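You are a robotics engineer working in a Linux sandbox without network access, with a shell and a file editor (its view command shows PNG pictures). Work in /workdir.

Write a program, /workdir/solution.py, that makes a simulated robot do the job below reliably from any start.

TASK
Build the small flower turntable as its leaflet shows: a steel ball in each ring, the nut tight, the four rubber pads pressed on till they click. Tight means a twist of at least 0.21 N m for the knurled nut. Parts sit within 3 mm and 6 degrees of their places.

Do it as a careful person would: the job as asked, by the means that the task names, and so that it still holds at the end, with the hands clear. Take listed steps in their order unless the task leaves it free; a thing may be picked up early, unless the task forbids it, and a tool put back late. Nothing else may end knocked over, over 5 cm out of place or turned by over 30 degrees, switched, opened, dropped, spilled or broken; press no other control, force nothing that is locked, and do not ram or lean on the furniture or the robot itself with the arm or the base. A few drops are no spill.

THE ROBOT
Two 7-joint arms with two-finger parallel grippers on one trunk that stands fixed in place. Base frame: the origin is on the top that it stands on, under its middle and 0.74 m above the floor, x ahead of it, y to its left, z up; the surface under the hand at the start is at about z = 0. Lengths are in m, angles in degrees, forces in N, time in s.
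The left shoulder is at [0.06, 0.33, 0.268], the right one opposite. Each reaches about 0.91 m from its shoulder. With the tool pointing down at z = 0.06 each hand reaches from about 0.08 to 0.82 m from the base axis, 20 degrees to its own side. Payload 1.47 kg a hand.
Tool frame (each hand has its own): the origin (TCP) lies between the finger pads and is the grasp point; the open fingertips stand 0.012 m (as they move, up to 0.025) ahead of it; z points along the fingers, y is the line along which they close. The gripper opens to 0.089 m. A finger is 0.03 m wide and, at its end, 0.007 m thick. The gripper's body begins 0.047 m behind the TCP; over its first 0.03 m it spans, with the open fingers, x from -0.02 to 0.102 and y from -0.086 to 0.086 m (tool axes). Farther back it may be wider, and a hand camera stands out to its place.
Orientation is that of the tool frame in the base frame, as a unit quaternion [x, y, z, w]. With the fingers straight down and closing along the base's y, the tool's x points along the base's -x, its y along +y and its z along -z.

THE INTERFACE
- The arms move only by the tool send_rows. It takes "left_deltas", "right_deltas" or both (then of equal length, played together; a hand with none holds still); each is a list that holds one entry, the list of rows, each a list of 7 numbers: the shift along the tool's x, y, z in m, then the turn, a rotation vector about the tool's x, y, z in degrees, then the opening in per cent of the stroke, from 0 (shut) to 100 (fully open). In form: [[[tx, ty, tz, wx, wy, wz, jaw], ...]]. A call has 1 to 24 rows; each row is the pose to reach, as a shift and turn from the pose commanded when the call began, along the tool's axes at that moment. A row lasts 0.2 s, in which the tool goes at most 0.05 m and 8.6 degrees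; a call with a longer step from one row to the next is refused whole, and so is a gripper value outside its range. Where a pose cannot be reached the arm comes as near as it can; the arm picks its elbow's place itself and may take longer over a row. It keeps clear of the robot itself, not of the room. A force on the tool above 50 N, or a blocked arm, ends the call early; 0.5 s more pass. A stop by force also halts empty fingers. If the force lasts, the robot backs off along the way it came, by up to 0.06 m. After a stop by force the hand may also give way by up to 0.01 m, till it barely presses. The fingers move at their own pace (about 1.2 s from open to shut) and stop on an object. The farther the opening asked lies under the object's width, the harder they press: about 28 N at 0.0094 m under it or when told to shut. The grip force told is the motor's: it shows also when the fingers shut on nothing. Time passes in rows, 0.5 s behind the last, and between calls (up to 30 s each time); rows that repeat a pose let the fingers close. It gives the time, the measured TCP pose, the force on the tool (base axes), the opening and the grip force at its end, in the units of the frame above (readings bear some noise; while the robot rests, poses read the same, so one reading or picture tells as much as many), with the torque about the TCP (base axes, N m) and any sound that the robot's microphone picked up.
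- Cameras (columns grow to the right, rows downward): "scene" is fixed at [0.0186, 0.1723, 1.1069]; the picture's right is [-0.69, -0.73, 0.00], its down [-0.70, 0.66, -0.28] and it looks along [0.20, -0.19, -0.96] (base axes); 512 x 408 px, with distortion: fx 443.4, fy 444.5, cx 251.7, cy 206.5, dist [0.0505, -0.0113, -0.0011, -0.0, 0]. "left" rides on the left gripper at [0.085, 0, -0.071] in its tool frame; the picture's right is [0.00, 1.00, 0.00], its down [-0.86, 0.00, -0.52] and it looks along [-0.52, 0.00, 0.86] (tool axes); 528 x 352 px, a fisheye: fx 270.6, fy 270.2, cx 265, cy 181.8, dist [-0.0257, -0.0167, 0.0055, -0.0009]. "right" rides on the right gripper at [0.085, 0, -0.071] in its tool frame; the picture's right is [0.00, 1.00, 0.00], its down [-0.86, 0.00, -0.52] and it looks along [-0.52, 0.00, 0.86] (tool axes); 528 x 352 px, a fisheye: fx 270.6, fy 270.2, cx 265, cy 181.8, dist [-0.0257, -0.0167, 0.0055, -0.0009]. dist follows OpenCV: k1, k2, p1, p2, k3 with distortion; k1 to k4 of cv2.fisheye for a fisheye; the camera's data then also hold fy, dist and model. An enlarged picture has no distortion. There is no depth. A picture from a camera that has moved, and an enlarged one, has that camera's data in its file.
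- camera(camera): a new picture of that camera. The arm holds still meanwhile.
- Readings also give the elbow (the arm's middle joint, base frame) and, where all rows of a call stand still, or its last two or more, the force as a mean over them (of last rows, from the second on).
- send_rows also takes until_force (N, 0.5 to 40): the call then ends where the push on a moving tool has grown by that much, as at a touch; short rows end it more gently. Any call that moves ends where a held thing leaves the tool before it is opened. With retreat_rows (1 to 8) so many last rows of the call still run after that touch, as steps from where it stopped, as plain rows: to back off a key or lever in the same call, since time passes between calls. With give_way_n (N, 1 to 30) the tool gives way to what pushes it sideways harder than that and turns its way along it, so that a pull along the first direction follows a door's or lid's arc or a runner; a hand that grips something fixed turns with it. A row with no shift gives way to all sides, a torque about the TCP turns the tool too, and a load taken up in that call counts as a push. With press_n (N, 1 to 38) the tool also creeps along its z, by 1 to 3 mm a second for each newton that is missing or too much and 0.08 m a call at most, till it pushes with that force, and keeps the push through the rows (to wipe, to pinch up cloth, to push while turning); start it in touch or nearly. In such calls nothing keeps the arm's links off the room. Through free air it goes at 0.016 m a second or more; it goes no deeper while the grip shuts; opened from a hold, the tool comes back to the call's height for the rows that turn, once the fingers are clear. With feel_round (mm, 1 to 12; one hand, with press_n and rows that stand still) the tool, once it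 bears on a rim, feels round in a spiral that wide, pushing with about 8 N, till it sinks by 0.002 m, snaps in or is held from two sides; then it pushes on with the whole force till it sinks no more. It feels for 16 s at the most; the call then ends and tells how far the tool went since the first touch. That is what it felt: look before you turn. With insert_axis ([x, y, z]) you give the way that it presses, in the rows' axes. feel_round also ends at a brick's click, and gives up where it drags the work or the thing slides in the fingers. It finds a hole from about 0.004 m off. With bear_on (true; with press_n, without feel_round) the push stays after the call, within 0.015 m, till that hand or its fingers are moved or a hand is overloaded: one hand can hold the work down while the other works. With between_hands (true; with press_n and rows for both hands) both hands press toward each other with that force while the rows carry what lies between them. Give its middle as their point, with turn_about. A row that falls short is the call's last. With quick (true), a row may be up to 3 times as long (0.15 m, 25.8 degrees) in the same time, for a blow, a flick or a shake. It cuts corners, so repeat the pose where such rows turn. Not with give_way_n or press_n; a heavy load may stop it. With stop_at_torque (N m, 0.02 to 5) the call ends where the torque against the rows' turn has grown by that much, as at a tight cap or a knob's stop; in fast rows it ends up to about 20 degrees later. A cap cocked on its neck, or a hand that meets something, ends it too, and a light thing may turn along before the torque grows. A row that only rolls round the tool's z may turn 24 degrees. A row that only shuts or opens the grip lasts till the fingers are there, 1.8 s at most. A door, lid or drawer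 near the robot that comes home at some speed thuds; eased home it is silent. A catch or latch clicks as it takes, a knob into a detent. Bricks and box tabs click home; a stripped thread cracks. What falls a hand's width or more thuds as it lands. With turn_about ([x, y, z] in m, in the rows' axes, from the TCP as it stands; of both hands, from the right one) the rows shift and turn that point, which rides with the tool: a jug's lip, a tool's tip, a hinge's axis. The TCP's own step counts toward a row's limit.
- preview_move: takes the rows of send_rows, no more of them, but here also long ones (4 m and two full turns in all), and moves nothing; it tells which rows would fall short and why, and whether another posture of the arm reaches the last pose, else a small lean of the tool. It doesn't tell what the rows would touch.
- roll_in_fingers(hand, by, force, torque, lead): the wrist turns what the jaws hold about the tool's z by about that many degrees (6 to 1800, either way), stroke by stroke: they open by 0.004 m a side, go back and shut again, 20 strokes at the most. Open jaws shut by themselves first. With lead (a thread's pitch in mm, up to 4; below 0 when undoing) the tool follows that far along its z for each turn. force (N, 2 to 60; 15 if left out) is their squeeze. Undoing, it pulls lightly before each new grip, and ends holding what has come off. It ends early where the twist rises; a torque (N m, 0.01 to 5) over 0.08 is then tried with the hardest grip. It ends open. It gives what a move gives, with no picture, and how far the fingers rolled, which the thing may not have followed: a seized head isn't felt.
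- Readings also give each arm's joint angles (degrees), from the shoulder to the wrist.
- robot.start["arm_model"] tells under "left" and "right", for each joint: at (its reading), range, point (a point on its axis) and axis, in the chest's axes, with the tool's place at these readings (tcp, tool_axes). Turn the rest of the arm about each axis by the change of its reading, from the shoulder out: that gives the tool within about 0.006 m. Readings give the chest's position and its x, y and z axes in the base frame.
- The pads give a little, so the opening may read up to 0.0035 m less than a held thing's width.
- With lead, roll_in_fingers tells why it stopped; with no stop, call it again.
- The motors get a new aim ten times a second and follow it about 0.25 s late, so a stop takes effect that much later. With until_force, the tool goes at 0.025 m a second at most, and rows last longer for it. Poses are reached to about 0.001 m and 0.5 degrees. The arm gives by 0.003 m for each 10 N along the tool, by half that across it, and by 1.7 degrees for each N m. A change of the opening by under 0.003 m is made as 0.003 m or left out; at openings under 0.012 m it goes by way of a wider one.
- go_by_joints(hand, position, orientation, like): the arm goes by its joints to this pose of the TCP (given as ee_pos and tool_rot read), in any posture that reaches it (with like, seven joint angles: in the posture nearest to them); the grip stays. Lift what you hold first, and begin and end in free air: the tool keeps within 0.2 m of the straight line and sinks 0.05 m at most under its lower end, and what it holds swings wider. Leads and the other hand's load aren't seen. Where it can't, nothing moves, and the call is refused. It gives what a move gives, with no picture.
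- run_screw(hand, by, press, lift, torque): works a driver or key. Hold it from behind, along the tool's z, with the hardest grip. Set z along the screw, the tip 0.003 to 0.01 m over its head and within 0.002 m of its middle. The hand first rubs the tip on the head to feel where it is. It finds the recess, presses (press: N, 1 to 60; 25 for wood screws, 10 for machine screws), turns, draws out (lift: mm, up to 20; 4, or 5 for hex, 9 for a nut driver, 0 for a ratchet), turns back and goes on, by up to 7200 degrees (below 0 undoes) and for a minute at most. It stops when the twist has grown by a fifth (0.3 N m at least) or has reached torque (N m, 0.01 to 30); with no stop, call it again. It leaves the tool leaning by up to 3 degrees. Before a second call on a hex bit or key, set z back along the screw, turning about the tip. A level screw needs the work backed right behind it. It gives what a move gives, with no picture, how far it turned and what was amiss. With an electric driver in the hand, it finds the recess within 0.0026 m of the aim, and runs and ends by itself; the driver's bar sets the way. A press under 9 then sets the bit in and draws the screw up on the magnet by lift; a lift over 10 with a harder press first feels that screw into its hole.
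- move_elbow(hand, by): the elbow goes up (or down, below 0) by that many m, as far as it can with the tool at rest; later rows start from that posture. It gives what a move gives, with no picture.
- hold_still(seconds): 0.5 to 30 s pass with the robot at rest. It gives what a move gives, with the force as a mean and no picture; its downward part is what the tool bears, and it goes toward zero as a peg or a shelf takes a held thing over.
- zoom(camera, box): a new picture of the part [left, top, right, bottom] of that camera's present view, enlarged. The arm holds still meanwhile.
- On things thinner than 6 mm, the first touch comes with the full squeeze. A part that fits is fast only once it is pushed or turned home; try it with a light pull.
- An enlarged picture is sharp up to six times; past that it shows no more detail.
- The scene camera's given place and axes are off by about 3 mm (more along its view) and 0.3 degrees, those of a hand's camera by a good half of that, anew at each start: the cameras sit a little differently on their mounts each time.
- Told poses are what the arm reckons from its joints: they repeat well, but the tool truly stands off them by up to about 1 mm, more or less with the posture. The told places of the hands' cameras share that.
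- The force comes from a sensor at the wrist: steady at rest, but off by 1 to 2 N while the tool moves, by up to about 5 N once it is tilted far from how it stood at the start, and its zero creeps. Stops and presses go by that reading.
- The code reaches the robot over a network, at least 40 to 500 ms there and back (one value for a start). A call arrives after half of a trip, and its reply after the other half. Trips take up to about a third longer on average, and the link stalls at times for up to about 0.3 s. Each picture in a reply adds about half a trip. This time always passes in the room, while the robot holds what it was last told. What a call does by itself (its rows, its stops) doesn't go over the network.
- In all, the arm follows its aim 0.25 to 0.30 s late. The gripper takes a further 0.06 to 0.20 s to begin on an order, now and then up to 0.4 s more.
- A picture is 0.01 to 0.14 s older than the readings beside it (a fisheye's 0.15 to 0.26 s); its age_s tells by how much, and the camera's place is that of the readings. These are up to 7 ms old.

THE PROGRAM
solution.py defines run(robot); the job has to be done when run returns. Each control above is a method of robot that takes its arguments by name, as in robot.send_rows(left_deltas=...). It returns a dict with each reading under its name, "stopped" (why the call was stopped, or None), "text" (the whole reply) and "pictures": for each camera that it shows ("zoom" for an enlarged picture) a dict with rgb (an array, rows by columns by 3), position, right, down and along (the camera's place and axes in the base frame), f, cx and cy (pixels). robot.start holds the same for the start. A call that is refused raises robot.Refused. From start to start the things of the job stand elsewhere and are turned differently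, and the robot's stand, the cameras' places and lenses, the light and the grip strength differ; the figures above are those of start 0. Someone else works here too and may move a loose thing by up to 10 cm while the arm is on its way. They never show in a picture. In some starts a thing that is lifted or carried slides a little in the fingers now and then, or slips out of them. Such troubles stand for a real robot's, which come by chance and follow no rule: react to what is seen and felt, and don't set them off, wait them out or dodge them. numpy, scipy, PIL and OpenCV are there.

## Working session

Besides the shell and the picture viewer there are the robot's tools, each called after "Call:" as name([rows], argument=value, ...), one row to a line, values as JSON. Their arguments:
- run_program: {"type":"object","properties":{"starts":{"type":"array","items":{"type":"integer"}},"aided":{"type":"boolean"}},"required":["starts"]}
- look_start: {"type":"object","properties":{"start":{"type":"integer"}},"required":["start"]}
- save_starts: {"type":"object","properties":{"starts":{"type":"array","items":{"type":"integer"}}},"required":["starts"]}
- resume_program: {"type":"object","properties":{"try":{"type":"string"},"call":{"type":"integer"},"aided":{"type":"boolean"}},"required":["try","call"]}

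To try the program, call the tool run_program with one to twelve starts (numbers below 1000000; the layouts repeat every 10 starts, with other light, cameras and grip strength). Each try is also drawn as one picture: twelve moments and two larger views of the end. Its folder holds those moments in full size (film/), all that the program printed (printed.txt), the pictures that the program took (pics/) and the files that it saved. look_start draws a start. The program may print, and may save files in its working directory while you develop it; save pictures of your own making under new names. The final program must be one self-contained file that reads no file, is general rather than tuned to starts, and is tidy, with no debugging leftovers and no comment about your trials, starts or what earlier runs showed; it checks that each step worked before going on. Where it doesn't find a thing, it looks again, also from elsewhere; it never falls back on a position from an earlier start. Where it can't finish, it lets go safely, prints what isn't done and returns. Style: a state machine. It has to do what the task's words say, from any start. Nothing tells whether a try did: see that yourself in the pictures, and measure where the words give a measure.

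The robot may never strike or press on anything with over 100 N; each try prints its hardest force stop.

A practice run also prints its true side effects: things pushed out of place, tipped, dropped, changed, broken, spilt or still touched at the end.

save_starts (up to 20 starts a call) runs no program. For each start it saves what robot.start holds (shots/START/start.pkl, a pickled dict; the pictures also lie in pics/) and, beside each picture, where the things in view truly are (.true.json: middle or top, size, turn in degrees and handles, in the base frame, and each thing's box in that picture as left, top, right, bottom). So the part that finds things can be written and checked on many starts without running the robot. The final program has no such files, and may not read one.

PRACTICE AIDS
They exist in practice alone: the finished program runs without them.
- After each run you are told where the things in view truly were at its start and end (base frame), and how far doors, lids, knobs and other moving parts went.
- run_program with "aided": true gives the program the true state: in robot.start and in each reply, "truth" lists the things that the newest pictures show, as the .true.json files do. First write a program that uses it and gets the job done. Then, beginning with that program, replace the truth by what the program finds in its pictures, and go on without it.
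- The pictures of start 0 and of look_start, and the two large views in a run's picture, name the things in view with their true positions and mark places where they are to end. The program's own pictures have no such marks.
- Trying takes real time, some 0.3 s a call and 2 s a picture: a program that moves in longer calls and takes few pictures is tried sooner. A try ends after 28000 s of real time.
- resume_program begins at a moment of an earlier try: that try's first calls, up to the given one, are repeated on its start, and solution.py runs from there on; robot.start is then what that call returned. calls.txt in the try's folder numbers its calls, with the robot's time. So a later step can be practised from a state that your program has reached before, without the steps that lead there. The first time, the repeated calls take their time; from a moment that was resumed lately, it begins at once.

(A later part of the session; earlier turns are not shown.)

```bash
cd /workdir; ls; wc -l src/*.py; cat src/60_job.py
```

```text
__pycache__
dev
pics
runs
shots
solution.py
src
start0
  106 src/10_geometry.py
  153 src/20_shapes.py
  205 src/30_vision.py
  123 src/40_terrain.py
  265 src/50_arm.py
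  790 src/60_job.py
 1642 total
# ---------------------------------------------------------------- telling parts in pictures

FLAT = vec(0.01, 0.01, 0.0002, 0, 0, 10)
GOOD_FIT = 0.55
BALL_GLINT = 0.28


def variants(shape, pose, span=None, step=3.0):
    """The pose turned about its own axis through span degrees, or through the shape's whole period."""
    if not shape.period:
        return [pose]
    span = min(span or shape.period, shape.period)
    return [Pose(pose.p, pose.R @ turn(z=angle)) for angle in np.arange(-span / 2, span / 2 + 0.1, step)]


def resting_ways(shape, place):
    """Groups of poses in which the shape may have come to rest at the place."""
    ways = [variants(shape, Pose(place), step=5.0)]
    if shape in (BUSH, PAD):
        ways.append([shape.resting(place, turn(z=angle) @ turn(y=90)) for angle in range(0, 180, 12)])
    return ways


def locate(shape, pose, picture, reach, span=None, freedom=LEVEL):
    """Finds the shape within reach of pose."""
    cell = 0.002 if shape.radius > 0.02 else 0.0007
    best = Fit(pose, 0.0)
    for rough in match(shape, variants(shape, pose, span), [picture], reach, cell, 3) + [best]:
        found = fit(shape, rough.pose, [picture], freedom, max(0.002, 1.5 * cell))
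        if found.score > best.score and (shape is not BALL or glint(picture, found.pose) > BALL_GLINT):
            best = found
        if best.score > 0.7:
            break
    return best


def identify(shape, pose, picture, reach):
    """Locates a loose thing; a large one may lean, and a pad may have either end up or ahead."""
    found = locate(shape, pose, picture, reach, 24)
    if shape is PAD:
        flipped = Pose(2 * shape.middle(found.pose) - found.pose.p, found.pose.R @ turn(y=180))
        other = fit(shape, flipped, [picture], window=0.001)
        found = other if other.score > found.score + 0.03 else found
    elif shape.radius > 0.02 and found.score < 0.8:
        other = fit(shape, found.pose, [picture], ANY_WAY, 0.008)
        found = other if other.score > found.score + 0.1 else found
    if found.pose.tilt < 3:
        found.pose.R = turn(z=found.pose.yaw)
    if not leaning(found.pose):
        found.pose.p[2] += shape.middle(pose)[2] - shape.middle(found.pose)[2]
    return found


def leaning(pose):
    return 3 < pose.tilt < 45


def glint(picture, pose):
    """How far small bright spots stand out within the outline of a ball at this pose: a polished ball mirrors the lamps."""
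    middle = BALL.middle(pose)
    steps = 0.0005 * np.arange(-20, 21)
    grid = np.stack(np.meshgrid(steps, steps, 0.0), -1)[:, :, 0]
    pixels = picture.project(middle + grid @ swing(UP, unit(picture.camera.p - middle)).T)
    light = np.log(picture.sample(pixels, 0.0003 * picture.pixels_per_metre(middle)).mean(-1) + 8)
    spots = cv2.morphologyEx(light, cv2.MORPH_TOPHAT, cv2.getStructuringElement(cv2.MORPH_ELLIPSE, (13, 13)))
    return np.quantile(spots[norm(grid) < 0.005], 0.97)


def held_at(shape, expected, picture):
    """The pose of a part that hangs upright in the fingers; it may have slid down in them."""
    found = fit(shape, expected, [picture], vec(0.002, 0.002, 0.0003, 0.5, 0.5, 2))
    if found.score < 0.75:
        for slide in (0.002, 0.004, 0.006, 0.008):
            other = fit(shape, expected.shifted(-UP * slide), [picture], vec(0.0005, 0.0005, 0.002, 0.5, 0.5, 2))
            found = other if other.score > max(found.score + 0.1, 0.6) else found
    if found.score < 0.4 or norm((found.pose.p - expected.p)[:2]) > 0.003:
        raise Trouble(f"the {shape.name} has shifted in the fingers")
    return found.pose


def sits_at(shape, pose, picture, doubt=False):
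    """Whether the part is seen at this pose. In doubt, a ball may be perched on a rim; the nut may be high on its thread."""
    if shape is BALL:
        return glint(picture, pose) > BALL_GLINT and not (doubt and norm(locate(BALL, pose, picture, 0.014).pose.p - pose.p) > 0.005)
    for lift in np.arange(0, 0.013 if shape is NUT else 0.001, 0.003):
        found = fit(shape, pose.shifted(UP * lift), [picture], vec(0.001, 0.001, 0.0005, 0, 0, 2), 0.0015)
        if found.score > 0.5 and norm(found.pose.p - pose.p - UP * lift) < 0.003:
            return True
    return False


# ---------------------------------------------------------------- the job

@dataclass(eq=False)
class Thing:
    shape: Shape
    pose: Pose
    holder: "Thing" = None                          # the block, for a ball in one of its pockets
    tried: list = field(default_factory=list)       # tool axes of the grips tried on it so far


@dataclass
class Handling:
    count: int
    width: float        # between the fingers
    play: float         # how much wider the fingers open round it
    tip: float          # the fingertips' height over its foot
    rim: float          # its foot's height where it meets the spindle, bush, ring or peg
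    seat: float         # its foot's height when it is home


PARTS = {
    BUSH: Handling(1, 0.018, 0.014, 0.012, SPINDLE_TOP, BASE_TOP),
    CAGE: Handling(1, 0.034, 0.008, 0.0064, 0.049, BASE_TOP),
    BALL: Handling(8, 0.016, 0.012, 0.0036, 0.029, BASE_TOP),
    DISC: Handling(1, 0.036, 0.016, 0.002, 0.049, 0.036),
    WASHER: Handling(1, 0.028, 0.012, 0.001, SPINDLE_TOP, 0.049),
    NUT: Handling(1, 0.030, 0.012, 0.001, SPINDLE_TOP, 0.057),
    PAD: Handling(4, 0.024, 0.012, 0.008, PEG_TOP, DISC_TOP),
}


@dataclass
class Sliding:
    holds: np.ndarray   # where the fingertips may take the thing
    width: float        # between the fingers there
    play: float
    needs: list         # the points of it that the hands have to get at
    space: float        # how far these should be from posts and walls
    limit: float        # how far it may be slid in all


SLIDING = {
    BASE: Sliding(vec((0, 0, 0.051)), 0.008, 0.036, [ORIGIN], 0.16, 0.12),
    CAGE: Sliding(RINGS + UP * 0.003, 0.024, 0.010, [ORIGIN], 0.11, 0.12),
    DISC: Sliding(PEGS + UP * 0.014, 0.008, 0.020, [ORIGIN], 0.11, 0.12),
    TRAY: Sliding(vec((0, -0.07, 0.004), (0, 0.07, 0.004)), 0.080, 0.009, POCKETS, 0.05, 0.04),
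}
PIN_TIP = Shape("pin", "plain", 0.004, 0.0, solids=[([(0.004, -0.005), (0.004, -0.0011), (0.0029, 0)], ORIGIN)])
THREAD_START = 0.064
THREAD_PITCH_MM = 1.25
TIGHTENING_TORQUE = 0.3
HOVER = 0.06
MOST_TRIES = 10
MOST_STEPS = 120


class State(Enum):
    SURVEY = auto()
    CALIBRATE = auto()
    INSPECT = auto()
    SEARCH = auto()
    APPROACH = auto()
    PICK = auto()
    SLIDE = auto()
    MOUNT = auto()
    TIGHTEN = auto()
    PRESS = auto()
    SET_DOWN = auto()
    RECOVER = auto()
    FINISHED = auto()


class Job:
    def __init__(self, robot):
        self.arms = [Arm(robot, "right"), Arm(robot, "left")]
        self.arm = None                             # the one at work; the other is parked
        self.room = Room()
        self.base = None
        self.levels = {}                            # the table's height there, as each arm reckons it
        self.turns = {CAGE: 0.0, DISC: 0.0}
        self.loose = []
        self.mounted = {shape: set() for shape in PARTS}
        self.nut_tight = False
        self.clicked = set()                        # the pegs whose pads are pressed home
        self.kind = BUSH                            # the kind of part being worked on
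        self.part, self.grip = None, None
        self.last_seen = {}                         # by shape: where one that has gone missing was last
        self.slid = dict.fromkeys(SLIDING, 0.0)
        self.best = 0                               # the most parts that have been on so far
        self.tries, self.steps = 0, 0               # mishaps and states gone through since then

    # ---- what is known

    @property
    def centre(self):
        return self.base.pose.p

    def seat(self, shape, index=0):
        offset = ORIGIN
        if shape is BALL:
            offset = turn(z=self.turns[CAGE]) @ RINGS[index]
        if shape is PAD:
            offset = turn(z=self.turns[DISC]) @ PEGS[index]
        return Pose(self.centre + offset + UP * PARTS[shape].seat, turn(z=self.turns.get(shape, 0)))

    def top(self):
        """The shape by which the turntable is known from above, and its pose."""
        return (DISC_FACE, self.seat(DISC)) if self.mounted[DISC] else (BASE, self.base.pose)

    def terrain(self, without=None):
        stack = [Thing(shape, self.seat(shape, index)) for shape in PARTS for index in self.mounted[shape]]
        things = [self.base] + stack * (without is not self.base) + self.loose
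        return Terrain([thing for thing in things if not without or without not in (thing, thing.holder)], self.room)

    def relocate(self, thing, pose):
        change = pose @ thing.pose.inv()
        for other in self.loose + [self.base]:
            if thing in (other, other.holder):
                other.pose = change @ other.pose

    def forget(self, thing):
        self.loose = [other for other in self.loose if thing not in (other, other.holder)]

    def add(self, shape, pose):
        thing = Thing(shape, pose)
        self.loose.append(thing)
        if shape is TRAY and len(self.mounted[BALL]) < len(RINGS):
            self.loose += [Thing(BALL, pose @ Pose(pocket), thing) for pocket in POCKETS]

    def space(self, thing, shift=ORIGIN):
        """By how much the thing has more room for the arms than it needs."""
        how = SLIDING[thing.shape]
        return self.room.leeway(thing.pose.at_height(0.22) @ how.needs + shift, *(arm.other_shoulder for arm in self.arms)) - how.space

    def may_slide(self, thing):
        return thing.shape in SLIDING and self.space(thing) < 0 and self.slid[thing.shape] < SLIDING[thing.shape].limit - 0.01

    def undone(self):
        left = [f"{shape.name} ({how.count - len(self.mounted[shape])} to go)"
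                for shape, how in PARTS.items() if len(self.mounted[shape]) < how.count]
        return left + ["tightening the nut"] * (not self.nut_tight) + ["pressing the pads home"] * (len(self.clicked) < len(PEGS))

    # ---- getting about

    def withdraw(self, arm):
        """Takes the hand up into the free air before the robot, where it may go by joints."""
        if arm.pose.p[2] < 0.32:
            point = vec(0.33, -0.22 * arm.joints.sense, 0.40)
            spin = np.clip(arm.joints.spin(arm.pose), -160, 160)
            try:
                arm.travel(Pose(point, tool_axes(arm.joints.azimuth(point) - 180 - spin)), self.terrain())
            except Trouble:
                arm.rise(0.34 - arm.pose.p[2])

    def park(self, arm):
        self.withdraw(arm)
        arm.jump(Pose(vec(0.30, -0.33 * arm.joints.sense, 0.52), tool_axes(-90 * arm.joints.sense)))

    def take(self, arm):
        if self.arm not in (None, arm):
            self.park(self.arm)
        self.arm = arm

    def go(self, pose):
        self.arm.travel(pose, self.terrain())

    def cheapest(self, options, opening, terrain, give=0.0, also=HOVER):
        """Of options (price, arm, pose, ...), the cheapest that has room and is in reach, also so much higher."""
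        def rolling(arm, pose):
            spin = arm.joints.spin(pose)
            return 2 * ramp(abs(spin), 140, 170) + abs(spin - arm.joints.spin(arm.pose)) / 200

        queue = sorted((price + rolling(arm, pose), False, index) for index, (price, arm, pose, *_) in enumerate(options))
        while queue and queue[0][0] < np.inf:
            price, whole, index = heapq.heappop(queue)
            arm, pose = options[index][1:3]
            if not whole:
                heapq.heappush(queue, (price + terrain.crowding(pose, opening, arm.other_shoulder, give), True, index))
            elif all(arm.joints.allows(arm.joints.solve(pose.shifted(UP * z))) for z in (0, also)):
                return options[index][1:]
        raise Trouble("there is no room or reach for the hand")

    def detour(self, arm, point):
        """A price for using this arm at this point."""
        return 3 * (arm is not self.arm) + 60 * max(0.0, arm.joints.sense * point[1] - 0.06)

    def hover(self, point, arms, lean=0.0, anchor=ORIGIN, also=0.0):
        """Brings the anchor, a point in the tool frame, to the point, with any of the arms and any yaw."""
        turned = [tool_axes(yaw, lean) for yaw in range(0, 360, 15)]
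        options = [(self.detour(arm, point), arm, Pose(point - R @ anchor, R)) for arm in arms for R in turned]
        arm, pose = self.cheapest(options, STROKE, self.terrain(), also=also)
        self.take(arm)
        self.go(pose)

    # ---- looking for things

    def overlook(self, spot):
        """Brings a camera high over the spot, or as near to that as there is room."""
        options = []
        for arm, x, y in itertools.product(self.arms, np.arange(0.2, 0.51, 0.03), np.arange(-0.15, 0.4, 0.03)):
            eye, R = vec(x, -y * arm.joints.sense, 0.44), tool_axes(-90 * arm.joints.sense, -12)
            aside = (eye - spot)[:2] - (0, 0.03 * arm.joints.sense)
            options.append((100 * norm(aside) + 3 * (arm is not self.arm), arm, Pose(eye - R @ CAMERA.p, R)))
        arm, pose = self.cheapest(options, STROKE, self.terrain(), also=0.0)
        self.take(arm)
        self.withdraw(arm)
        arm.jump(pose)
        if arm.opening < STROKE:
            arm.set_fingers(STROKE)

    def sweep(self, shape, near, levels):
        """Looks for the shape from above, first round near and then all over the table."""
        grid = [vec(x, y, 0) for x in (0.08, 0.3, 0.52) for y in np.linspace(*self.room.walls, 11)[1::2]]
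        for spot in [vec(*near[:2], 0)] + sorted(grid, key=lambda spot: norm(spot - near)):
            with suppress(Trouble):
                self.overlook(spot + polar(0.05 * bool(self.tries > 1), 40 * self.tries))
                if pose := self.pick_out(shape, spot, levels):
                    return pose
        self.tries += 2
        raise Trouble(f"the {shape.name} is nowhere to be seen")

    def pick_out(self, shape, spot, levels):
        picture = self.arm.look(spot, 0.15 + shape.radius)
        terrain = self.terrain()
        small = shape.radius < 0.02
        guesses = []
        for level in levels:
            for poses in resting_ways(shape, spot + UP * level):
                for guess in match(shape, poses, [picture], 0.15, 0.0012 if small else 0.003, 25 if small else 2):
                    middle = shape.middle(guess.pose)
                    if not small or abs(terrain.under(middle) - level) < 0.004 and terrain.under(middle, 0.004) < level + 0.008:
                        guesses.append(guess)
        for guess in sorted(guesses, key=lambda guess: -guess.score)[:4]:
            if guess.score > 0.2:
                close = self.arm.look(shape.middle(guess.pose), shape.radius + 0.02)
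< truncated lines 344-519 >
... for thing in self.loose if thing.shape is self.kind]
        missing = len(known) + len(self.mounted[self.kind]) < PARTS[self.kind].count
        if not known or missing and self.kind in self.last_seen:
            return State.SEARCH
        part = min(known, key=lambda thing: (len(thing.tried), thing.holder is not None, self.room.leeway(thing.pose.p[None])))
        self.part = part.holder or part
        may_slide = self.may_slide(self.part)
        try:
            arm, grip = self.plan_grip(part)
        except Trouble:
            if may_slide:
                return State.SLIDE
            raise
        if may_slide and len(part.tried) > 1:
            return State.SLIDE
        if arm is not self.arm:
            self.take(arm)
            return State.INSPECT
        arm.opening = PARTS[self.kind].width + PARTS[self.kind].play
        self.part, self.grip = part, self.line_up(part, grip)
        return State.PICK if self.grip else State.APPROACH

    def plan_grip(self, part):
        """The best grip is a plain one from above; where room is short it may lean, be off centre or be high."""
        shape, how, pose = part.shape, PARTS[part.shape], part.pose
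        foot = shape.points(pose)[:, 2].min()
        lying = 45 < pose.tilt < 135
        tip = 0.001 if lying else how.tip
        yaws, leans, offsets, lifts = range(0, 360, 10), (0, 6, 12, 18, 24), (0, -0.005, 0.005, -0.01, 0.01), (0, 0.003, 0.006)
        if lying:
            yaws, leans = bearing(-pose.R[:, 2]) + np.arange(0, 360, 180 if shape is BUSH else 360), (24, 18, 12)
        elif shape.radius > 0.02:
            yaws, leans, offsets, lifts = pose.yaw + np.arange(0, 360, 180 if shape is DISC else 15), (0,), (0,), (0,)
        options = []
        for yaw, lean, offset in itertools.product(yaws, leans, offsets):
            R = tool_axes(yaw, lean)
            along = offset + (-0.003 if lying else min(lean / 1500, 0.01))
            uncovered = tip + (0.015 - along) * np.tan(np.radians(lean))
            grip = Pose(shape.middle(pose) - R @ vec(along, 0, fingertip(how.width)), R)
            grip.p[2] += foot + tip - lowest_finger(grip, how.width)
            if leaning(pose):
                R = swing(UP, pose.R[:, 2]) @ R
                grip = Pose(pose @ (UP * tip) - R @ vec(offset, 0, fingertip(how.width)), R)
            price = (24 - lean if lying or pose.tilt > 135 else lean) / 2 + 1500 * abs(offset)
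            price += sum(3 for earlier in part.tried if norm(turn_vector(R @ earlier.T)) < 25)
            options += [(price + 2500 * lift + self.detour(arm, grip.p), arm, grip.shifted(UP * lift))
                        for arm in self.arms for lift in lifts
                        if abs(along) < 0.0125 and (not (offset or lift) or uncovered + lift < 0.62 * shape.height)]
        return self.cheapest(options, how.width + how.play, self.terrain(part), 0.001)

    def pick(self):
        """Grips the part and lifts it. Where the ground round it is even, the fingers first feel its height."""
        arm, part, grip = self.arm, self.part, self.grip
        shape, how = part.shape, PARTS[part.shape]
        heights = shape.points(part.pose)[:, 2]
        ends = grip @ finger_ends(arm.opening)
        terrain = self.terrain(None if shape is CAGE else part)
        drops = [terrain.clearance(ends + polar(0.002, angle)) for angle in range(0, 360, 90)]
        arm.settle(grip.shifted(UP * (heights.max() + 0.004 - ends[:, 2].min())))
        error = ORIGIN
        if leaning(part.pose) or np.ptp(drops) > 0.0005 or ends[:, 2].min() - drops[0] < heights.min() - 0.002:
            down = not arm.lower(grip.p[2]) or arm.pose.p[2] < grip.p[2] + 0.002
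        else:
            down = arm.lower(grip.p[2] - drops[0] - 0.004)
            error = UP * (lowest_finger(arm.pose, arm.gap) - ends[:, 2].min() + drops[0])
        if not down or norm(error) > 0.003:
            raise Trouble(f"the fingers didn't get down beside the {shape.name}")
        arm.move(grip.shifted(error))
        arm.close_on(shape, how.width)
        held = arm.pose.inv() @ part.pose.shifted(error)
        if shape is BALL:
            held = Pose(BALL.middle(held) + UP * BALL.radius, FINGERS_DOWN)
        held.p[1] = 0.0
        self.forget(part)
        arm.load, arm.load_width = Thing(shape, held), how.width
        arm.rise(0.016)
        plain = grip.tilt > 178 and norm(held.p - UP * (fingertip(how.width) + how.tip)) < 0.002
        return State.SET_DOWN if part.pose.tilt > 3 or (shape is NUT and not plain) else State.MOUNT

    def slide(self):
        """Slides a large thing that stands too near a post or a wall out to where the hands can get at it."""
        thing, how = self.part, SLIDING[self.part.shape]
        outline = thing.pose @ thing.shape.edges(UP)[0]
        others = self.terrain(thing)
        outline = outline[others.under(outline, 0.008) == 0]
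        shifts = [polar(length, angle) for angle in range(0, 360, 15)
                  for length in np.arange(0.01, how.limit - self.slid[thing.shape] + 0.001, 0.01)]
        free = [shift for shift in shifts if not any(others.under(outline + shift * share, 0.008).any() for share in np.arange(1, 0, -0.15))]
        shift = max(free + [ORIGIN], key=lambda shift: min(self.space(thing, shift), 0.01) - 0.2 * norm(shift))
        options = []
        for hold, yaw, lean in itertools.product(thing.pose @ how.holds, range(0, 360, 15), (0, 8)):
            grip = Pose(hold.copy(), tool_axes(thing.pose.yaw + yaw, lean))
            grip.p += grip.R @ vec(0, 0, -fingertip(how.width))
            grip.p[2] += hold[2] - lowest_finger(grip, how.width)
            ahead = unit(shift) @ (hold - thing.pose.p)
            options += [(lean / 2 - 100 * ahead + self.detour(arm, hold), arm, grip) for arm in self.arms]
        self.slid[thing.shape] += 0.003
        arm, grip = self.cheapest(options, how.width + how.play, self.terrain(), 0.001)
        self.take(arm)
        arm.opening = how.width + how.play
        grip = self.line_up(thing, grip)
        if grip:
            arm.settle(grip.shifted(UP * 0.025))
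            if arm.lower(grip.p[2]) and arm.pose.p[2] > grip.p[2] + 0.003:
                raise Trouble(f"the fingers didn't get down beside the {thing.shape.name}")
            arm.close_on(thing.shape, how.width)
            arm.send(between(arm.aim, arm.aim.shifted(shift + UP * 0.001), 0.006), until_force=15)
            shift = (arm.pose.p - grip.p) * (1, 1, 0)
            self.slid[thing.shape] += norm(shift)
            self.relocate(thing, thing.pose.shifted(shift))
            arm.set_fingers(how.width + how.play)
            arm.rise(0.05)
        return State.CALIBRATE if thing is self.base else State.APPROACH

    def mount(self):
        """Carries the part over its place, lines the two up by a close picture and lowers it home."""
        arm, load = self.arm, self.arm.load
        shape, how = load.shape, PARTS[load.shape]
        options = [(0.0, arm, Pose(self.seat(shape, index).p, turn(z=angle)) @ load.pose.inv(), index)
                   for index in set(range(how.count)) - self.mounted[shape]
                   for angle in self.turns[CAGE] + np.arange(0, 360, 45 if shape is DISC else 15)]
        _, home, index = self.cheapest(options, how.width + 0.008, self.terrain(), 0.008)
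        seat = self.seat(shape, index)

        def with_foot_at(height):
            return home.shifted(UP * (height - how.seat))

        wide_bore = shape in (CAGE, DISC)
        over = with_foot_at(SPINDLE_TOP + 0.01 if wide_bore else how.rim + (0.013 if shape is BALL else 0.03))
        self.go(over)
        arm.settle(over)
        if wide_bore and arm.lower(with_foot_at(how.rim + 0.003).p[2]):
            if arm.pose.p[2] > with_foot_at(how.rim + 0.012).p[2]:
                raise Trouble(f"the {shape.name} doesn't go over the spindle")
            arm.rise(0.003)
        tip = seat.p + UP * ((SPINDLE_TOP if wide_bore else how.rim) - how.seat)
        expected = arm.pose @ load.pose
        picture = arm.look((tip + shape.middle(expected)) / 2, 0.04 if shape is BALL else 0.03)
        if shape is not BALL:
            found = held_at(shape, expected, picture)
            home = home.shifted(UP * (expected.p - found.p)[2])
            load.pose = arm.pose.inv() @ found
        mark, mark_pose = (CAGE, self.seat(CAGE)) if shape is BALL else (PIN_TIP, Pose(tip))
        found = fit(mark, mark_pose, [picture], vec(0.001, 0.001, 0, 0, 0, 2 * (shape is BALL)), 0.002)
        if found.score < 0.4:
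            raise Trouble(f"the {mark.name} isn't under the {shape.name}")
        home = home.shifted((found.pose @ mark_pose.inv() @ seat).p - (home @ load.pose).p)
        arm.settle(with_foot_at(how.rim + 0.003))
        self.insert(with_foot_at(THREAD_START) if shape is NUT else home)
        if wide_bore:
            self.turns[shape] = (arm.pose @ load.pose).yaw
        self.mounted[shape].add(index)
        arm.load = None
        if shape is NUT:
            return State.TIGHTEN
        arm.set_fingers(how.width + 0.008)
        arm.rise(0.04)
        return State.INSPECT

    def insert(self, home):
        arm = self.arm
        reached = home.p[2] + {BALL: 0.009, PAD: 0.004}.get(arm.load.shape, 0.0025)
        arm.lower(home.p[2] - 0.003, 4.0)
        for spiral in (2, 3, 5):
            if arm.pose.p[2] > reached:
                arm.send([arm.aim] * 2, press_n=8, feel_round=spiral)
        if arm.pose.p[2] > reached:
            raise Trouble(f"the {arm.load.shape.name} doesn't go home")

    def press(self):
        """Presses a pad that sits on its peg home with the shut fingertips."""
        arm, index = self.arm, min(self.mounted[PAD] - self.clicked)
        top = self.seat(PAD, index).p + UP * PAD.height
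        arm.opening = 0.0
        self.hover(top + UP * 0.015, [arm], anchor=UP * fingertip(0.0))
        if not arm.lower(top[2] + fingertip(0.0) - 0.004):
            raise Trouble("the pad wasn't felt on its peg")
        arm.heard = ""
        for force in (22.0, 34.0):
            if "snap" not in arm.heard:
                arm.lower(arm.pose.p[2] - 0.018, force)
        if "snap" not in arm.heard and arm.pose.p[2] - fingertip(arm.gap) > top[2] + 0.0006:
            raise Trouble("the pad doesn't click")
        self.clicked.add(index)
        arm.rise(0.03)
        arm.opening = 0.04
        return State.INSPECT

    def tighten(self):
        """Rolls the nut down till the twist is reached; if it was let go, it is first felt for and taken again."""
        arm, how = self.arm, PARTS[NUT]
        if arm.opening > how.width:
            arm.opening = 0.016
            tips = UP * fingertip(arm.opening)
            self.hover(self.centre + UP * (SPINDLE_TOP + NUT.height + 0.008), [arm], anchor=tips)
            if not arm.lower(self.centre[2] + SPINDLE_TOP + tips[2] - 0.003):
                raise Trouble("the nut wasn't felt on the spindle")
            grip = arm.pose.shifted(UP * (fingertip(how.width) + how.tip - NUT.height) - tips)
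            arm.rise(0.003)
            arm.set_fingers(how.width + how.play)
            arm.move(grip, 0.005)
        arm.opening = how.width + how.play
        for _ in range(4):
            arm.read(arm.call("roll_in_fingers", hand=arm.side, by=1080, force=15,
                              torque=TIGHTENING_TORQUE, lead=THREAD_PITCH_MM))
            if arm.stopped:
                break
        down = arm.pose.p[2] - fingertip(how.width) - how.tip < self.seat(NUT).p[2] + 0.004
        self.nut_tight = down and "torque asked for" in arm.stopped
        if not self.nut_tight:
            raise Trouble("the nut didn't get tight")
        arm.rise(0.04)
        return State.INSPECT

    def set_down(self):
        """Stands the held part on a free spot of the table, to be taken afresh."""
        arm, load = self.arm, self.arm.load
        shape, how = load.shape, PARTS[load.shape]
        terrain = self.terrain()
        spots = vec(*itertools.product(np.arange(0.18, 0.56, 0.02), np.arange(-0.42, 0.43, 0.02), (0.0,)))
        free = [spot for spot in spots if terrain.under(spot + ring_points(shape.radius + 0.004), 0.008).max() == 0
                and terrain.under(spot, 0.024) == 0]
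        free.sort(key=lambda spot: norm(spot - arm.pose.p))
        now = arm.pose.R @ load.pose.R
        if shape is BUSH and (load.pose.R[0, 2] < -0.5 or now[2, 2] < -0.5):
            load.pose = load.pose @ Pose(UP * shape.height, turn(y=180))
        tool = swing(load.pose.R[:, 2], UP)
        if Pose(ORIGIN, tool).tilt < 135:
            tool = tool_axes(0, -56)
        options = []
        for spot, angle in itertools.product(free[:120:3], range(0, 360, 20)):
            R = turn(z=angle) @ tool
            pose = shape.resting(spot, R @ load.pose.R) @ load.pose.inv()
            options.append((10 * norm(spot - arm.pose.p), arm, pose, spot))
        _, pose, spot = self.cheapest(options, how.width + how.play, terrain, 0.004)
        self.go(pose.shifted(UP * 0.02))
        arm.lower(pose.p[2] - 0.008)
        arm.load, self.last_seen[shape] = None, spot
        upright = (pose @ load.pose).tilt < 30
        arm.set_fingers(how.width + how.play)
        arm.rise(0.05)
        if upright:
            self.add(shape, Pose(spot, turn(z=(pose @ load.pose).yaw)))
        return State.INSPECT

    def recover(self):
        """Gets the hand clear after a mishap and has another look."""
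        self.tries += 1
        arm = self.arm
        if arm and arm.load:
            arm.rise(max(0.01, SPINDLE_TOP + 0.015 - arm.load.shape.points(arm.pose @ arm.load.pose)[:, 2].min()))
            return State.SET_DOWN
        if arm and arm.pose.p[2] < 0.2:
            self.last_seen[self.kind] = arm.pose.p
        if arm and arm.pose.p[2] < 0.13:
            arm.set_fingers(max(arm.opening, arm.gap + 0.008))
            arm.rise(0.14 - arm.pose.p[2])
        if self.tries > MOST_TRIES:
            return State.FINISHED
        return State.SURVEY if self.base is None or self.tries % 3 == 0 else State.CALIBRATE

    def leave(self):
        """Puts down what is still held and takes the hands away."""
        arm = self.arm
        if arm and arm.load:
            arm.load = None
            arm.lower(0.0)
            arm.set_fingers(arm.gap + 0.012)
            arm.rise(0.1)
        self.take(None)

    def run(self):
        state = State.SURVEY
        while state is not State.FINISHED and self.steps < MOST_STEPS:
            self.steps += 1
            try:
                state = getattr(self, state.name.lower())()
            except Trouble as trouble:
                print(f"{state.name}: {trouble}.")
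                state = State.RECOVER
        try:
            self.leave()
        except Trouble as trouble:
            print(f"While leaving: {trouble}.")
        print("Not done: " + ", ".join(self.undone()) + "." if self.undone() else "The turntable is built.")


def run(robot):
    Job(robot).run()
```

```bash
cd /workdir; cat src/50_arm.py; cat dev/sim.py
```

```text
# ---------------------------------------------------------------- one arm

SQUEEZE = 0.0105        # how far under a part's width the fingers are told to go


class Joints:
    """The arm's own model, to keep clear of joint limits and to keep the elbow off a wall at its side."""
    SWIVEL = -25.0      # the first joint's angle less the third's: with this the elbow leans inwards

    def __init__(self, start, side):
        model = start["arm_model"][side]
        self.rest, self.axes = vec(*model["at"]), unit(vec(*model["axis"]))
        self.points = vec(*model["point"]) + start["chest position"]
        self.tool = Pose(vec(*model["tcp"]) + start["chest position"],
                         Rotation.from_matrix(vec(*model["tool_axes"]).T).as_matrix())
        self.limits = vec(*model["range"]) + np.outer((8, 8, 8, 2, 8, 8, 6), (1, -1))
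        self.sense = 1 if side == "right" else -1
        self.elbow_room = 0.45

    def azimuth(self, point):
        return bearing(point - self.points[0])

    def spin(self, pose):
        """The wrist's roll at this pose, from -180 to 180."""
        return wrap(self.azimuth(pose.p) - pose.yaw - 180)

    def chain(self, angles):
        """The tool's pose, a point on each joint's axis, and those axes."""
        moved, points, axes = Pose(ORIGIN), [], []
        for point, axis, angle in zip(self.points, self.axes, angles - self.rest):
            points.append(moved @ point)
            axes.append(moved.R @ axis)
            R = turn(*axis * angle)
            moved = moved @ Pose(point - R @ point, R)
        return moved @ self.tool, vec(*points), vec(*axes)

    def outreach(self, angles):
        """How far from the robot's middle the elbow's housing stands out to the arm's own side."""
        _, points, axes = self.chain(angles)
        upper_arm, elbow = -self.sense * points[2:4, 1]
        return max(upper_arm + 0.05, elbow + 0.095 * abs(axes[3, 1]) + 0.045 * norm(axes[3, ::2]))

    def solve(self, pose, seed=None, swivel=SWIVEL):
        """The joint angles next to seed, or else with that swivel; None if out of reach."""
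        half = self.sense * self.azimuth(pose.p) / 2
        q = vec(half + swivel / 2, 0, half - swivel / 2, 125, 0, 55, self.sense * self.spin(pose)) if seed is None else seed
        for _ in range(40):
            tool, points, axes = self.chain(q)
            error = np.r_[pose.p - tool.p, 0.3 * cv2.Rodrigues(pose.R @ tool.R.T)[0].ravel()]
            if norm(error) < 3e-4:
                within = (q > self.limits[:, 0]).all() and (q < self.limits[:, 1]).all()
                return q if within and abs(q[5]) > 8 and q[3] > 25 else None
            jacobian = np.c_[np.cross(axes, tool.p - points), 0.3 * axes].T
            if seed is None:
                jacobian[:, [0, 2]] = jacobian[:, [0, 2]].mean(1, keepdims=True)
            step = jacobian.T @ np.linalg.solve(jacobian @ jacobian.T + 1e-4 * np.eye(6), error)
            q = q + np.degrees(step * min(1, 0.3 / abs(step).max()))
        return None

    def allows(self, angles, slack=0.0):
        return angles is not None and self.outreach(angles) < self.elbow_room + slack


def blend(a, b, share):
    return Pose(a.p + (b.p - a.p) * share, turn(*turn_vector(b.R @ a.R.T) * share) @ a.R)


def between(a, b, stride, degrees=7.5):
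    """Poses in even steps from a (left out) to b."""
    count = int(max(norm(b.p - a.p) / stride, norm(turn_vector(b.R @ a.R.T)) / degrees)) + 1
    return [blend(a, b, (i + 1) / count) for i in range(count)]


class Arm:
    def __init__(self, robot, side):
        self.robot, self.side = robot, side
        self.joints = Joints(robot.start, side)
        self.other_shoulder = self.joints.points[0] * (1, -1, 1)
        self.lens = Picture(robot.start["pictures"][side])
        self.mount = Pose(ORIGIN)       # how the camera truly sits, relative to its told place
        self.table = None               # the table's chroma as this camera shows it
        self.opening = STROKE
        self.load = None                # the held part: a Thing, its pose in the tool frame
        self.load_width = 0.0
        self.heard = ""
        self.read(robot.start)

    def read(self, reply, meant=None):
        """Takes in a reply. As the joints stick and slip, the aim is kept as a mean over several moves."""
        self.pose = Pose(vec(*reply[f"{self.side}_ee_pos"]), Rotation.from_quat(reply[f"{self.side}_tool_rot"]).as_matrix())
        self.gap = reply[f"{self.side}_finger_gap"]
        self.angles = vec(*reply[f"{self.side}_joint angles"])
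        self.stopped = reply["stopped"] or ""
        self.heard += str(reply.get("heard") or "")
        if meant is None or self.stopped or norm(meant.p - self.pose.p) > 0.002:
            self.aim, self.doubt = self.pose, 1.0
        else:
            self.doubt += 0.05 + (norm(meant.p - self.aim.p) / 0.1) ** 2
            self.doubt /= self.doubt + 1
            self.aim = blend(meant, self.pose, self.doubt)
        if self.load and ("left the tool" in self.stopped or self.gap < self.load_width - 0.006):
            name, self.load = self.load.shape.name, None
            raise Trouble(f"the {name} slipped out of the fingers")

    def call(self, control, **arguments):
        try:
            return getattr(self.robot, control)(**arguments)
        except self.robot.Refused as refusal:
            raise Trouble(f"{control} was refused: {refusal}") from refusal

    def send(self, poses, **options):
        jaw = float(np.clip(100 * self.opening / STROKE, 0, 100))
        steps = [self.aim.inv() @ pose for pose in poses]
        rows = [[*step.p.tolist(), *turn_vector(step.R).tolist(), jaw] for step in steps]
        self.read(self.call("send_rows", **{f"{self.side}_deltas": [rows]}, **options), poses[-1])

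    def follow(self, path):
        for first in range(0, len(path), 24):
            rows = path[first:first + 24]
            self.send(rows)
            if self.stopped or norm(self.pose.p - rows[-1].p) > 0.008:
                raise Trouble(f"the {self.side} arm didn't get through: {self.stopped or 'out of reach'}")

    def move(self, pose, stride=0.02):
        self.follow(between(self.aim, pose, stride))

    def settle(self, pose):
        """Goes to a pose near by and takes out what is left of the error."""
        for _ in range(3):
            if norm(self.aim.p - pose.p) < 0.00025 and norm(turn_vector(pose.R @ self.aim.R.T)) < 0.3:
                return
            self.move(pose, 0.015)

    def lower(self, z, force=3.0):
        """Sinks towards the height z; tells whether the hand met something."""
        stride = max(0.002, (self.pose.p[2] - z) / 20)
        self.send(between(self.aim, self.aim.at_height(z), stride), until_force=force)
        return bool(self.stopped)

    def rise(self, by):
        self.send(between(self.aim, self.aim.shifted(UP * by), 0.012))

    def set_fingers(self, opening):
        self.opening = opening
        self.send([self.aim])

    def close_on(self, shape, width):
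        self.set_fingers(width - SQUEEZE)
        if not -0.004 < self.gap - width < 0.0015:
            raise Trouble(f"the fingers didn't close on the {shape.name}")

    def jump(self, pose, swivel=Joints.SWIVEL):
        """Goes by joints; for free air only."""
        angles = self.joints.solve(pose, swivel=swivel)
        if angles is None:
            raise Trouble(f"the {self.side} arm has no posture for a pose")
        self.read(self.call("go_by_joints", hand=self.side, position=pose.p.tolist(),
                            orientation=Rotation.from_matrix(pose.R).as_quat().tolist(), like=angles.tolist()))
        if self.stopped:
            raise Trouble(f"the {self.side} arm didn't get through: {self.stopped}")

    @property
    def swivel(self):
        return self.angles[0] - self.angles[2]

    def tuck(self, z):
        """Draws the hand in from the side without turning it, rises to z and swings the elbow in."""
        def outreach(pose):
            ends = self.joints.solve(pose, swivel=self.swivel), self.joints.solve(pose)
            if any(end is None for end in ends):
                return np.inf
            return max(self.joints.elbow_room, *map(self.joints.outreach, np.linspace(*ends, 8)))

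        x, y, height = self.pose.p
        if abs(y) > 0.45:
            for ahead, aside in ((x, min(abs(y), 0.5)), (max(x, 0.28), 0.4)):
                self.move(Pose(vec(ahead, aside * np.sign(y), max(height, 0.3)), self.pose.R), 0.03)
        raised = self.pose.at_height(max(z, self.pose.p[2]))
        pose = min((raised.shifted(vec(0, self.joints.sense * y, 0)) for y in np.arange(0, 0.2, 0.02)), key=outreach)
        if self.joints.allows(self.angles, -0.02) or outreach(pose) == np.inf:
            return self.move(raised, 0.04)
        self.jump(pose, self.swivel)
        self.jump(pose)

    def travel(self, goal, terrain):
        """Goes to a pose in free air, over whatever lies between; what is held takes the lowest way."""
        if not self.load and abs(self.swivel - Joints.SWIVEL) > 20:
            with suppress(Trouble):
                self.jump(self.pose)
        bulk = np.concatenate(hand_points(round(max(self.gap, self.opening), 3)))
        if self.load:
            bulk = np.r_[bulk, self.load.shape.points(self.load.pose), self.load.pose @ self.load.shape.face]
        slack = max(0.012, self.joints.outreach(self.angles) + 0.002 - self.joints.elbow_room)
        leeway = min(0.003, *(terrain.room.leeway(end @ bulk, self.other_shoulder) - 0.004 for end in (self.pose, goal)))
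        ways = []
        for bow, lean_pace in itertools.product((0, 0.04, -0.04, 0.08, -0.08), (1, 4, 0.25)):
            track = self.ground_track(goal, bow, lean_pace)
            peak = max(pose.p[2] for pose in self.lifted(track, bulk, terrain, 0)) if self.load else 0
            ways.append((peak + 0.1 * abs(bow) + 0.002 * (lean_pace != 1), track))
        for extra, (_, track) in itertools.product((0, 0.06, 0.14), sorted(ways, key=lambda way: way[0])):
            path = self.lifted(track, bulk, terrain, extra)
            angles = self.angles
            if all(self.joints.allows(angles := self.joints.solve(pose, angles), slack)
                   and terrain.room.leeway(pose @ bulk, self.other_shoulder) > leeway for pose in path[1::2] + path[-1:]):
                return self.follow(self.paced(path))
        raise Trouble(f"the {self.side} arm finds no way")

    def ground_track(self, goal, bow, lean_pace):
        """Poses up to the goal, on a line that bows out to one side, the wrist rolling within its range."""
        ends = (self.pose, goal)
        aside = bow * unit(np.cross(UP, goal.p - self.pose.p))
        spins = [self.joints.spin(end) for end in ends]
        if abs(self.angles[6]) > 120 and spins[0] * self.joints.sense * self.angles[6] < 0:
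            spins[0] -= 360 * np.sign(spins[0])
        leans = [turn_vector(turn(z=-end.yaw) @ end.R @ FINGERS_DOWN) for end in ends]
        count = int(max((norm(goal.p - self.pose.p) + 2 * abs(bow)) / 0.01, abs(spins[1] - spins[0]) / 4, norm(leans[1] - leans[0]) / 2)) + 2
        track = []
        for s in np.linspace(0, 1, count):
            def mix(a, b, share=s):
                return a + (b - a) * share
            p = mix(self.pose.p, goal.p) + aside * np.sin(np.pi * s ** 1.5)
            share = s ** lean_pace if lean_pace >= 1 else 1 - (1 - s) ** (1 / lean_pace)
            yaw = self.joints.azimuth(p) - 180 - mix(*spins)
            track.append(Pose(p, turn(z=yaw) @ turn(*mix(*leans, share)) @ FINGERS_DOWN))
        return track

    def lifted(self, track, bulk, terrain, extra):
        """The track raised over the terrain, with an upright stretch at each end."""
        headroom, least = (0.012, 0.03) if self.load else (0.025, 0.085)
        needed = vec(*[pose.p[2] - min(terrain.clearance(pose @ bulk, 0.01) - headroom, (pose @ bulk)[:, 2].min() - least)
                       for pose in track]) + extra
        along = np.cumsum([0] + [norm((b.p - a.p)[:2]) + 0.002 for a, b in zip(track, track[1:])])
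        needed[[0, -1]] = np.maximum(needed[[0, -1]], (track[0].p[2], track[-1].p[2]))
        heights = (needed - 0.8 * (abs(along[:, None] - along) - 0.015).clip(0)).max(1)
        heights = np.minimum(np.maximum.accumulate(heights), np.maximum.accumulate(heights[::-1])[::-1])
        raised = [pose.at_height(z) for pose, z in zip(track, heights)]
        return [track[0]] + between(track[0], raised[0], 0.01) + raised + between(raised[-1], track[-1], 0.01)

    def paced(self, path):
        """Thins a dense path out to rows that are short near its ends and longer between them."""
        stride = 0.028 if self.load else 0.045
        rows = [path[0]]
        for pose, following in zip(path[1:], path[2:]):
            limit = min(stride, 0.012 + 0.4 * min(norm(pose.p - path[0].p), norm(pose.p - path[-1].p)))
            if norm(following.p - rows[-1].p) > limit or norm(turn_vector(following.R @ rows[-1].R.T)) > 7.4:
                rows += between(rows[-1], pose, stride)
        return rows[1:] + between(rows[-1], path[-1], stride)

    def picture(self, data):
        hides = [(self.pose, low - 0.001, high + 0.001) for low, high in finger_boxes(self.gap)]
        hides.append((self.pose, vec(-0.04, -0.08, -0.16), vec(0.022, 0.08, -0.047)))
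        return Picture(data, self.mount, hides, self.table)

    def overview(self):
        return self.picture(self.call("camera", camera=self.side)["pictures"][self.side])

    def look(self, point, radius):
        """An enlarged picture of what lies within radius of the point."""
        pixels = self.lens.project(point + ring_points(radius, count=16), self.pose @ CAMERA)
        low, high = pixels.min(0).clip(0, self.lens.size), pixels.max(0).clip(0, self.lens.size)
        half = int(np.clip((high - low).max() / 2, 44, 150))
        u, v = ((low + high) / 2).clip(half, self.lens.size - half).astype(int).tolist()
        return self.picture(self.call("zoom", camera=self.side, box=[u - half, v - half, u + half, v + half])["pictures"]["zoom"])


# kinematic harness: tests planning only.  usage: sim.py first last [mode]
exec(open('/workdir/dev/v.py').read())
import traceback, collections
SURVEYS={}
for f in sorted(glob.glob('/workdir/runs/*/survey[23][0-9].pkl')):
    SURVEYS[int(f.split('start')[1].split('/')[0])%10]=f
SHAPES={s.name:s for s in (BUSH,CAGE,DISC,TRAY,NUT,WASHER,PAD,BALL)}
class Robot:
    class Refused(Exception): pass
    def __init__(s,layout): s.start=load(f'/workdir/shots/{17 if layout==7 else layout}/start.pkl')
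def reply(arm,pose,q,gap,stopped=None,heard=None):
    k=arm.side
    return {k+'_ee_pos':pose.p.tolist(),k+'_tool_rot':Rotation.from_matrix(pose.R).as_quat().tolist(),k+'_finger_gap':gap,k+'_joint angles':q.tolist(),'stopped':stopped,'heard':heard}
def fake_call(arm,control,**k):
    job=arm.job; J=arm.joints; gap=arm.opening
    if arm.load: gap=arm.load_width
    elif sys._getframe(3).f_code.co_name=='close_on': gap=sys._getframe(3).f_locals['width']
    job.stat['calls']+=1
    if control=='hold_still': return {}
    if control=='go_by_joints':
        q=vec(*k['like']); return reply(arm,Pose(vec(*k['position']),Rotation.from_quat(k['orientation']).as_matrix()),q,gap)
    if control=='roll_in_fingers':
        return reply(arm,arm.pose.shifted(-UP*0.007),arm.angles,0.042,'torque asked for')
    rows=k[arm.side+'_deltas'][0]; q=arm.angles; pose=arm.aim; assert 0<len(rows)<=24,len(rows)
    poses=[arm.aim@Pose(vec(*r[:3]),turn(*r[3:6])) for r in rows]
    for a,b in zip([pose]+poses,poses): assert norm(a.p-b.p)<=0.05 and norm(turn_vector(b.R@a.R.T))<=8.6
    stopped=None
    if 'until_force' in k and poses[-1].p[2]<pose.p[2]-0.002:
        f=sys._getframe(3); name=f.f_code.co_name; z=sys._getframe(2).f_locals['z']
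        back={'calibrate':0.005,'insert':0.003,'press':0.004 if k['until_force']<5 else 0.018,'set_down':0.008}.get(name)
        if name=='pick' and z<f.f_locals['grip'].p[2]-1e-6: back=0.004
        if back: poses=between(pose,poses[-1].shifted(UP*back),0.005); stopped='touch'
    lim=J.limits; J.limits=lim+np.outer((7,7,7,1.5,7,7,5),(-1,1))
    for p in poses:
        n=J.solve(p,q)
        if n is None: job.notes.append(f'IK {arm.side} {sys._getframe(3).f_code.co_name} {p.p} {q.round()}'); stopped='blocked'; break
        q,pose=n,p
        job.stat['out']=max(job.stat['out'],J.outreach(q)-J.elbow_room)
    J.limits=lim
    return reply(arm,pose,q,gap,stopped,'snap')
Arm.call=fake_call
class FakePicture:
    def sees(s,p): return np.ones(len(p),bool)
Arm.look=lambda *a: FakePicture()
def fit(shape,pose,*a,**k): return Fit(Pose(pose.p.copy(),pose.R),1.0,Pose(ORIGIN))
locate=identify=fit
def sits_at(shape,pose,pic):
    job=CUR[0]
    if shape is BALL and pose.p[2]<0.015: return not any(norm(pose.p-job.tray_pose()@POCKETS[i])<0.01 for i in job.taken)
    return any(norm(job.seat(shape,i).p-pose.p)<0.002 for i in job.mounted[shape])
CUR=[None]
class SimJob(Job):
    def __init__(s,layout,seed,mode):
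        Job.__init__(s,Robot(layout)); s.notes=[]; s.stat=collections.Counter(out=-1); s.taken=set(); CUR[0]=s
        for a in s.arms: a.job=s
        s.layout,s.rng,s.mode=layout,np.random.default_rng(seed),mode
    def tray_pose(s): return next(t.pose for t in s.loose if t.shape is TRAY)
    def forget(s,thing):
        if thing.holder: s.taken.add(int(np.argmin(norm(thing.holder.pose@POCKETS-thing.pose.p))))
        Job.forget(s,thing)
    def survey(s):
        s.take(None)
        if s.base: return State.CALIBRATE
        d=load(SURVEYS[s.layout]); s.room=Room(d['heights'],d['walls']); s.base=Thing(BASE,Pose(d['centre']))
        for n,p,R in d['loose']: s.add(SHAPES[n],Pose(p,R))
        for arm,wall in zip(s.arms,s.room.walls):
            arm.joints.elbow_room=max(0.45,abs(wall)-0.035)
            k=arm.joints.sense; arm.pose=arm.aim=Pose(vec(0.30,-0.33*k,0.52),tool_axes(-90*k)); arm.angles=arm.joints.solve(arm.pose)
        s.what=''
        if s.mode!='none':
            things=[t for t in s.loose if t.shape is not BALL]+[s.base]*2
            for _ in range(300):
                t=things[s.rng.integers(len(things))]
                if s.mode not in ('move',t.shape.name): continue
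                sh=polar(s.rng.uniform(0.07,0.1),s.rng.uniform(0,360)); pts=t.pose@np.r_[t.shape.edges(UP)[0],t.shape.face]+sh
                if s.terrain(t).under(pts,0.012).max()==0 and s.room.leeway(pts)>0.0 and t.pose.p[0]+sh[0]>0.1:
                    s.relocate(t,t.pose.shifted(sh)); s.what=f'{t.shape.name}->{t.pose.p[:2].round(3)}'; break
        return State.CALIBRATE
    def slide(s):
        s.notes.append(f'slide {s.part.shape.name} {s.space(s.part):.3f}'); r=Job.slide(s); s.notes[-1]+=f'>{s.space(s.part):.3f}'; return r
_p=print
def one(seed,mode):
    global print
    L=sorted(SURVEYS)[seed%len(SURVEYS)]; job=SimJob(L,seed,mode); t=time.time()
    print=lambda m: job.notes.append(f'[{job.kind.name}] {m}')
    try: job.run()
    except Exception: job.notes.append(traceback.format_exc()[-400:])
    print=_p
    notes=[f'{n}x{c}' if c>1 else n for n,c in collections.Counter(job.notes).items() if 'is built' not in n]
    print(seed,f'L{L}',job.what,'OK' if not job.undone() else 'FAIL',f"{time.time()-t:.0f}s out{job.stat['out']:.3f}",'; '.join(n[:110] if 'Error' not in n else n for n in notes[:5] if 'Not done' not in n),flush=True)
    return job
if sys.argv[0].endswith('sim.py'):
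    for seed in range(int(sys.argv[1]),int(sys.argv[2])): one(seed,sys.argv[3])
```

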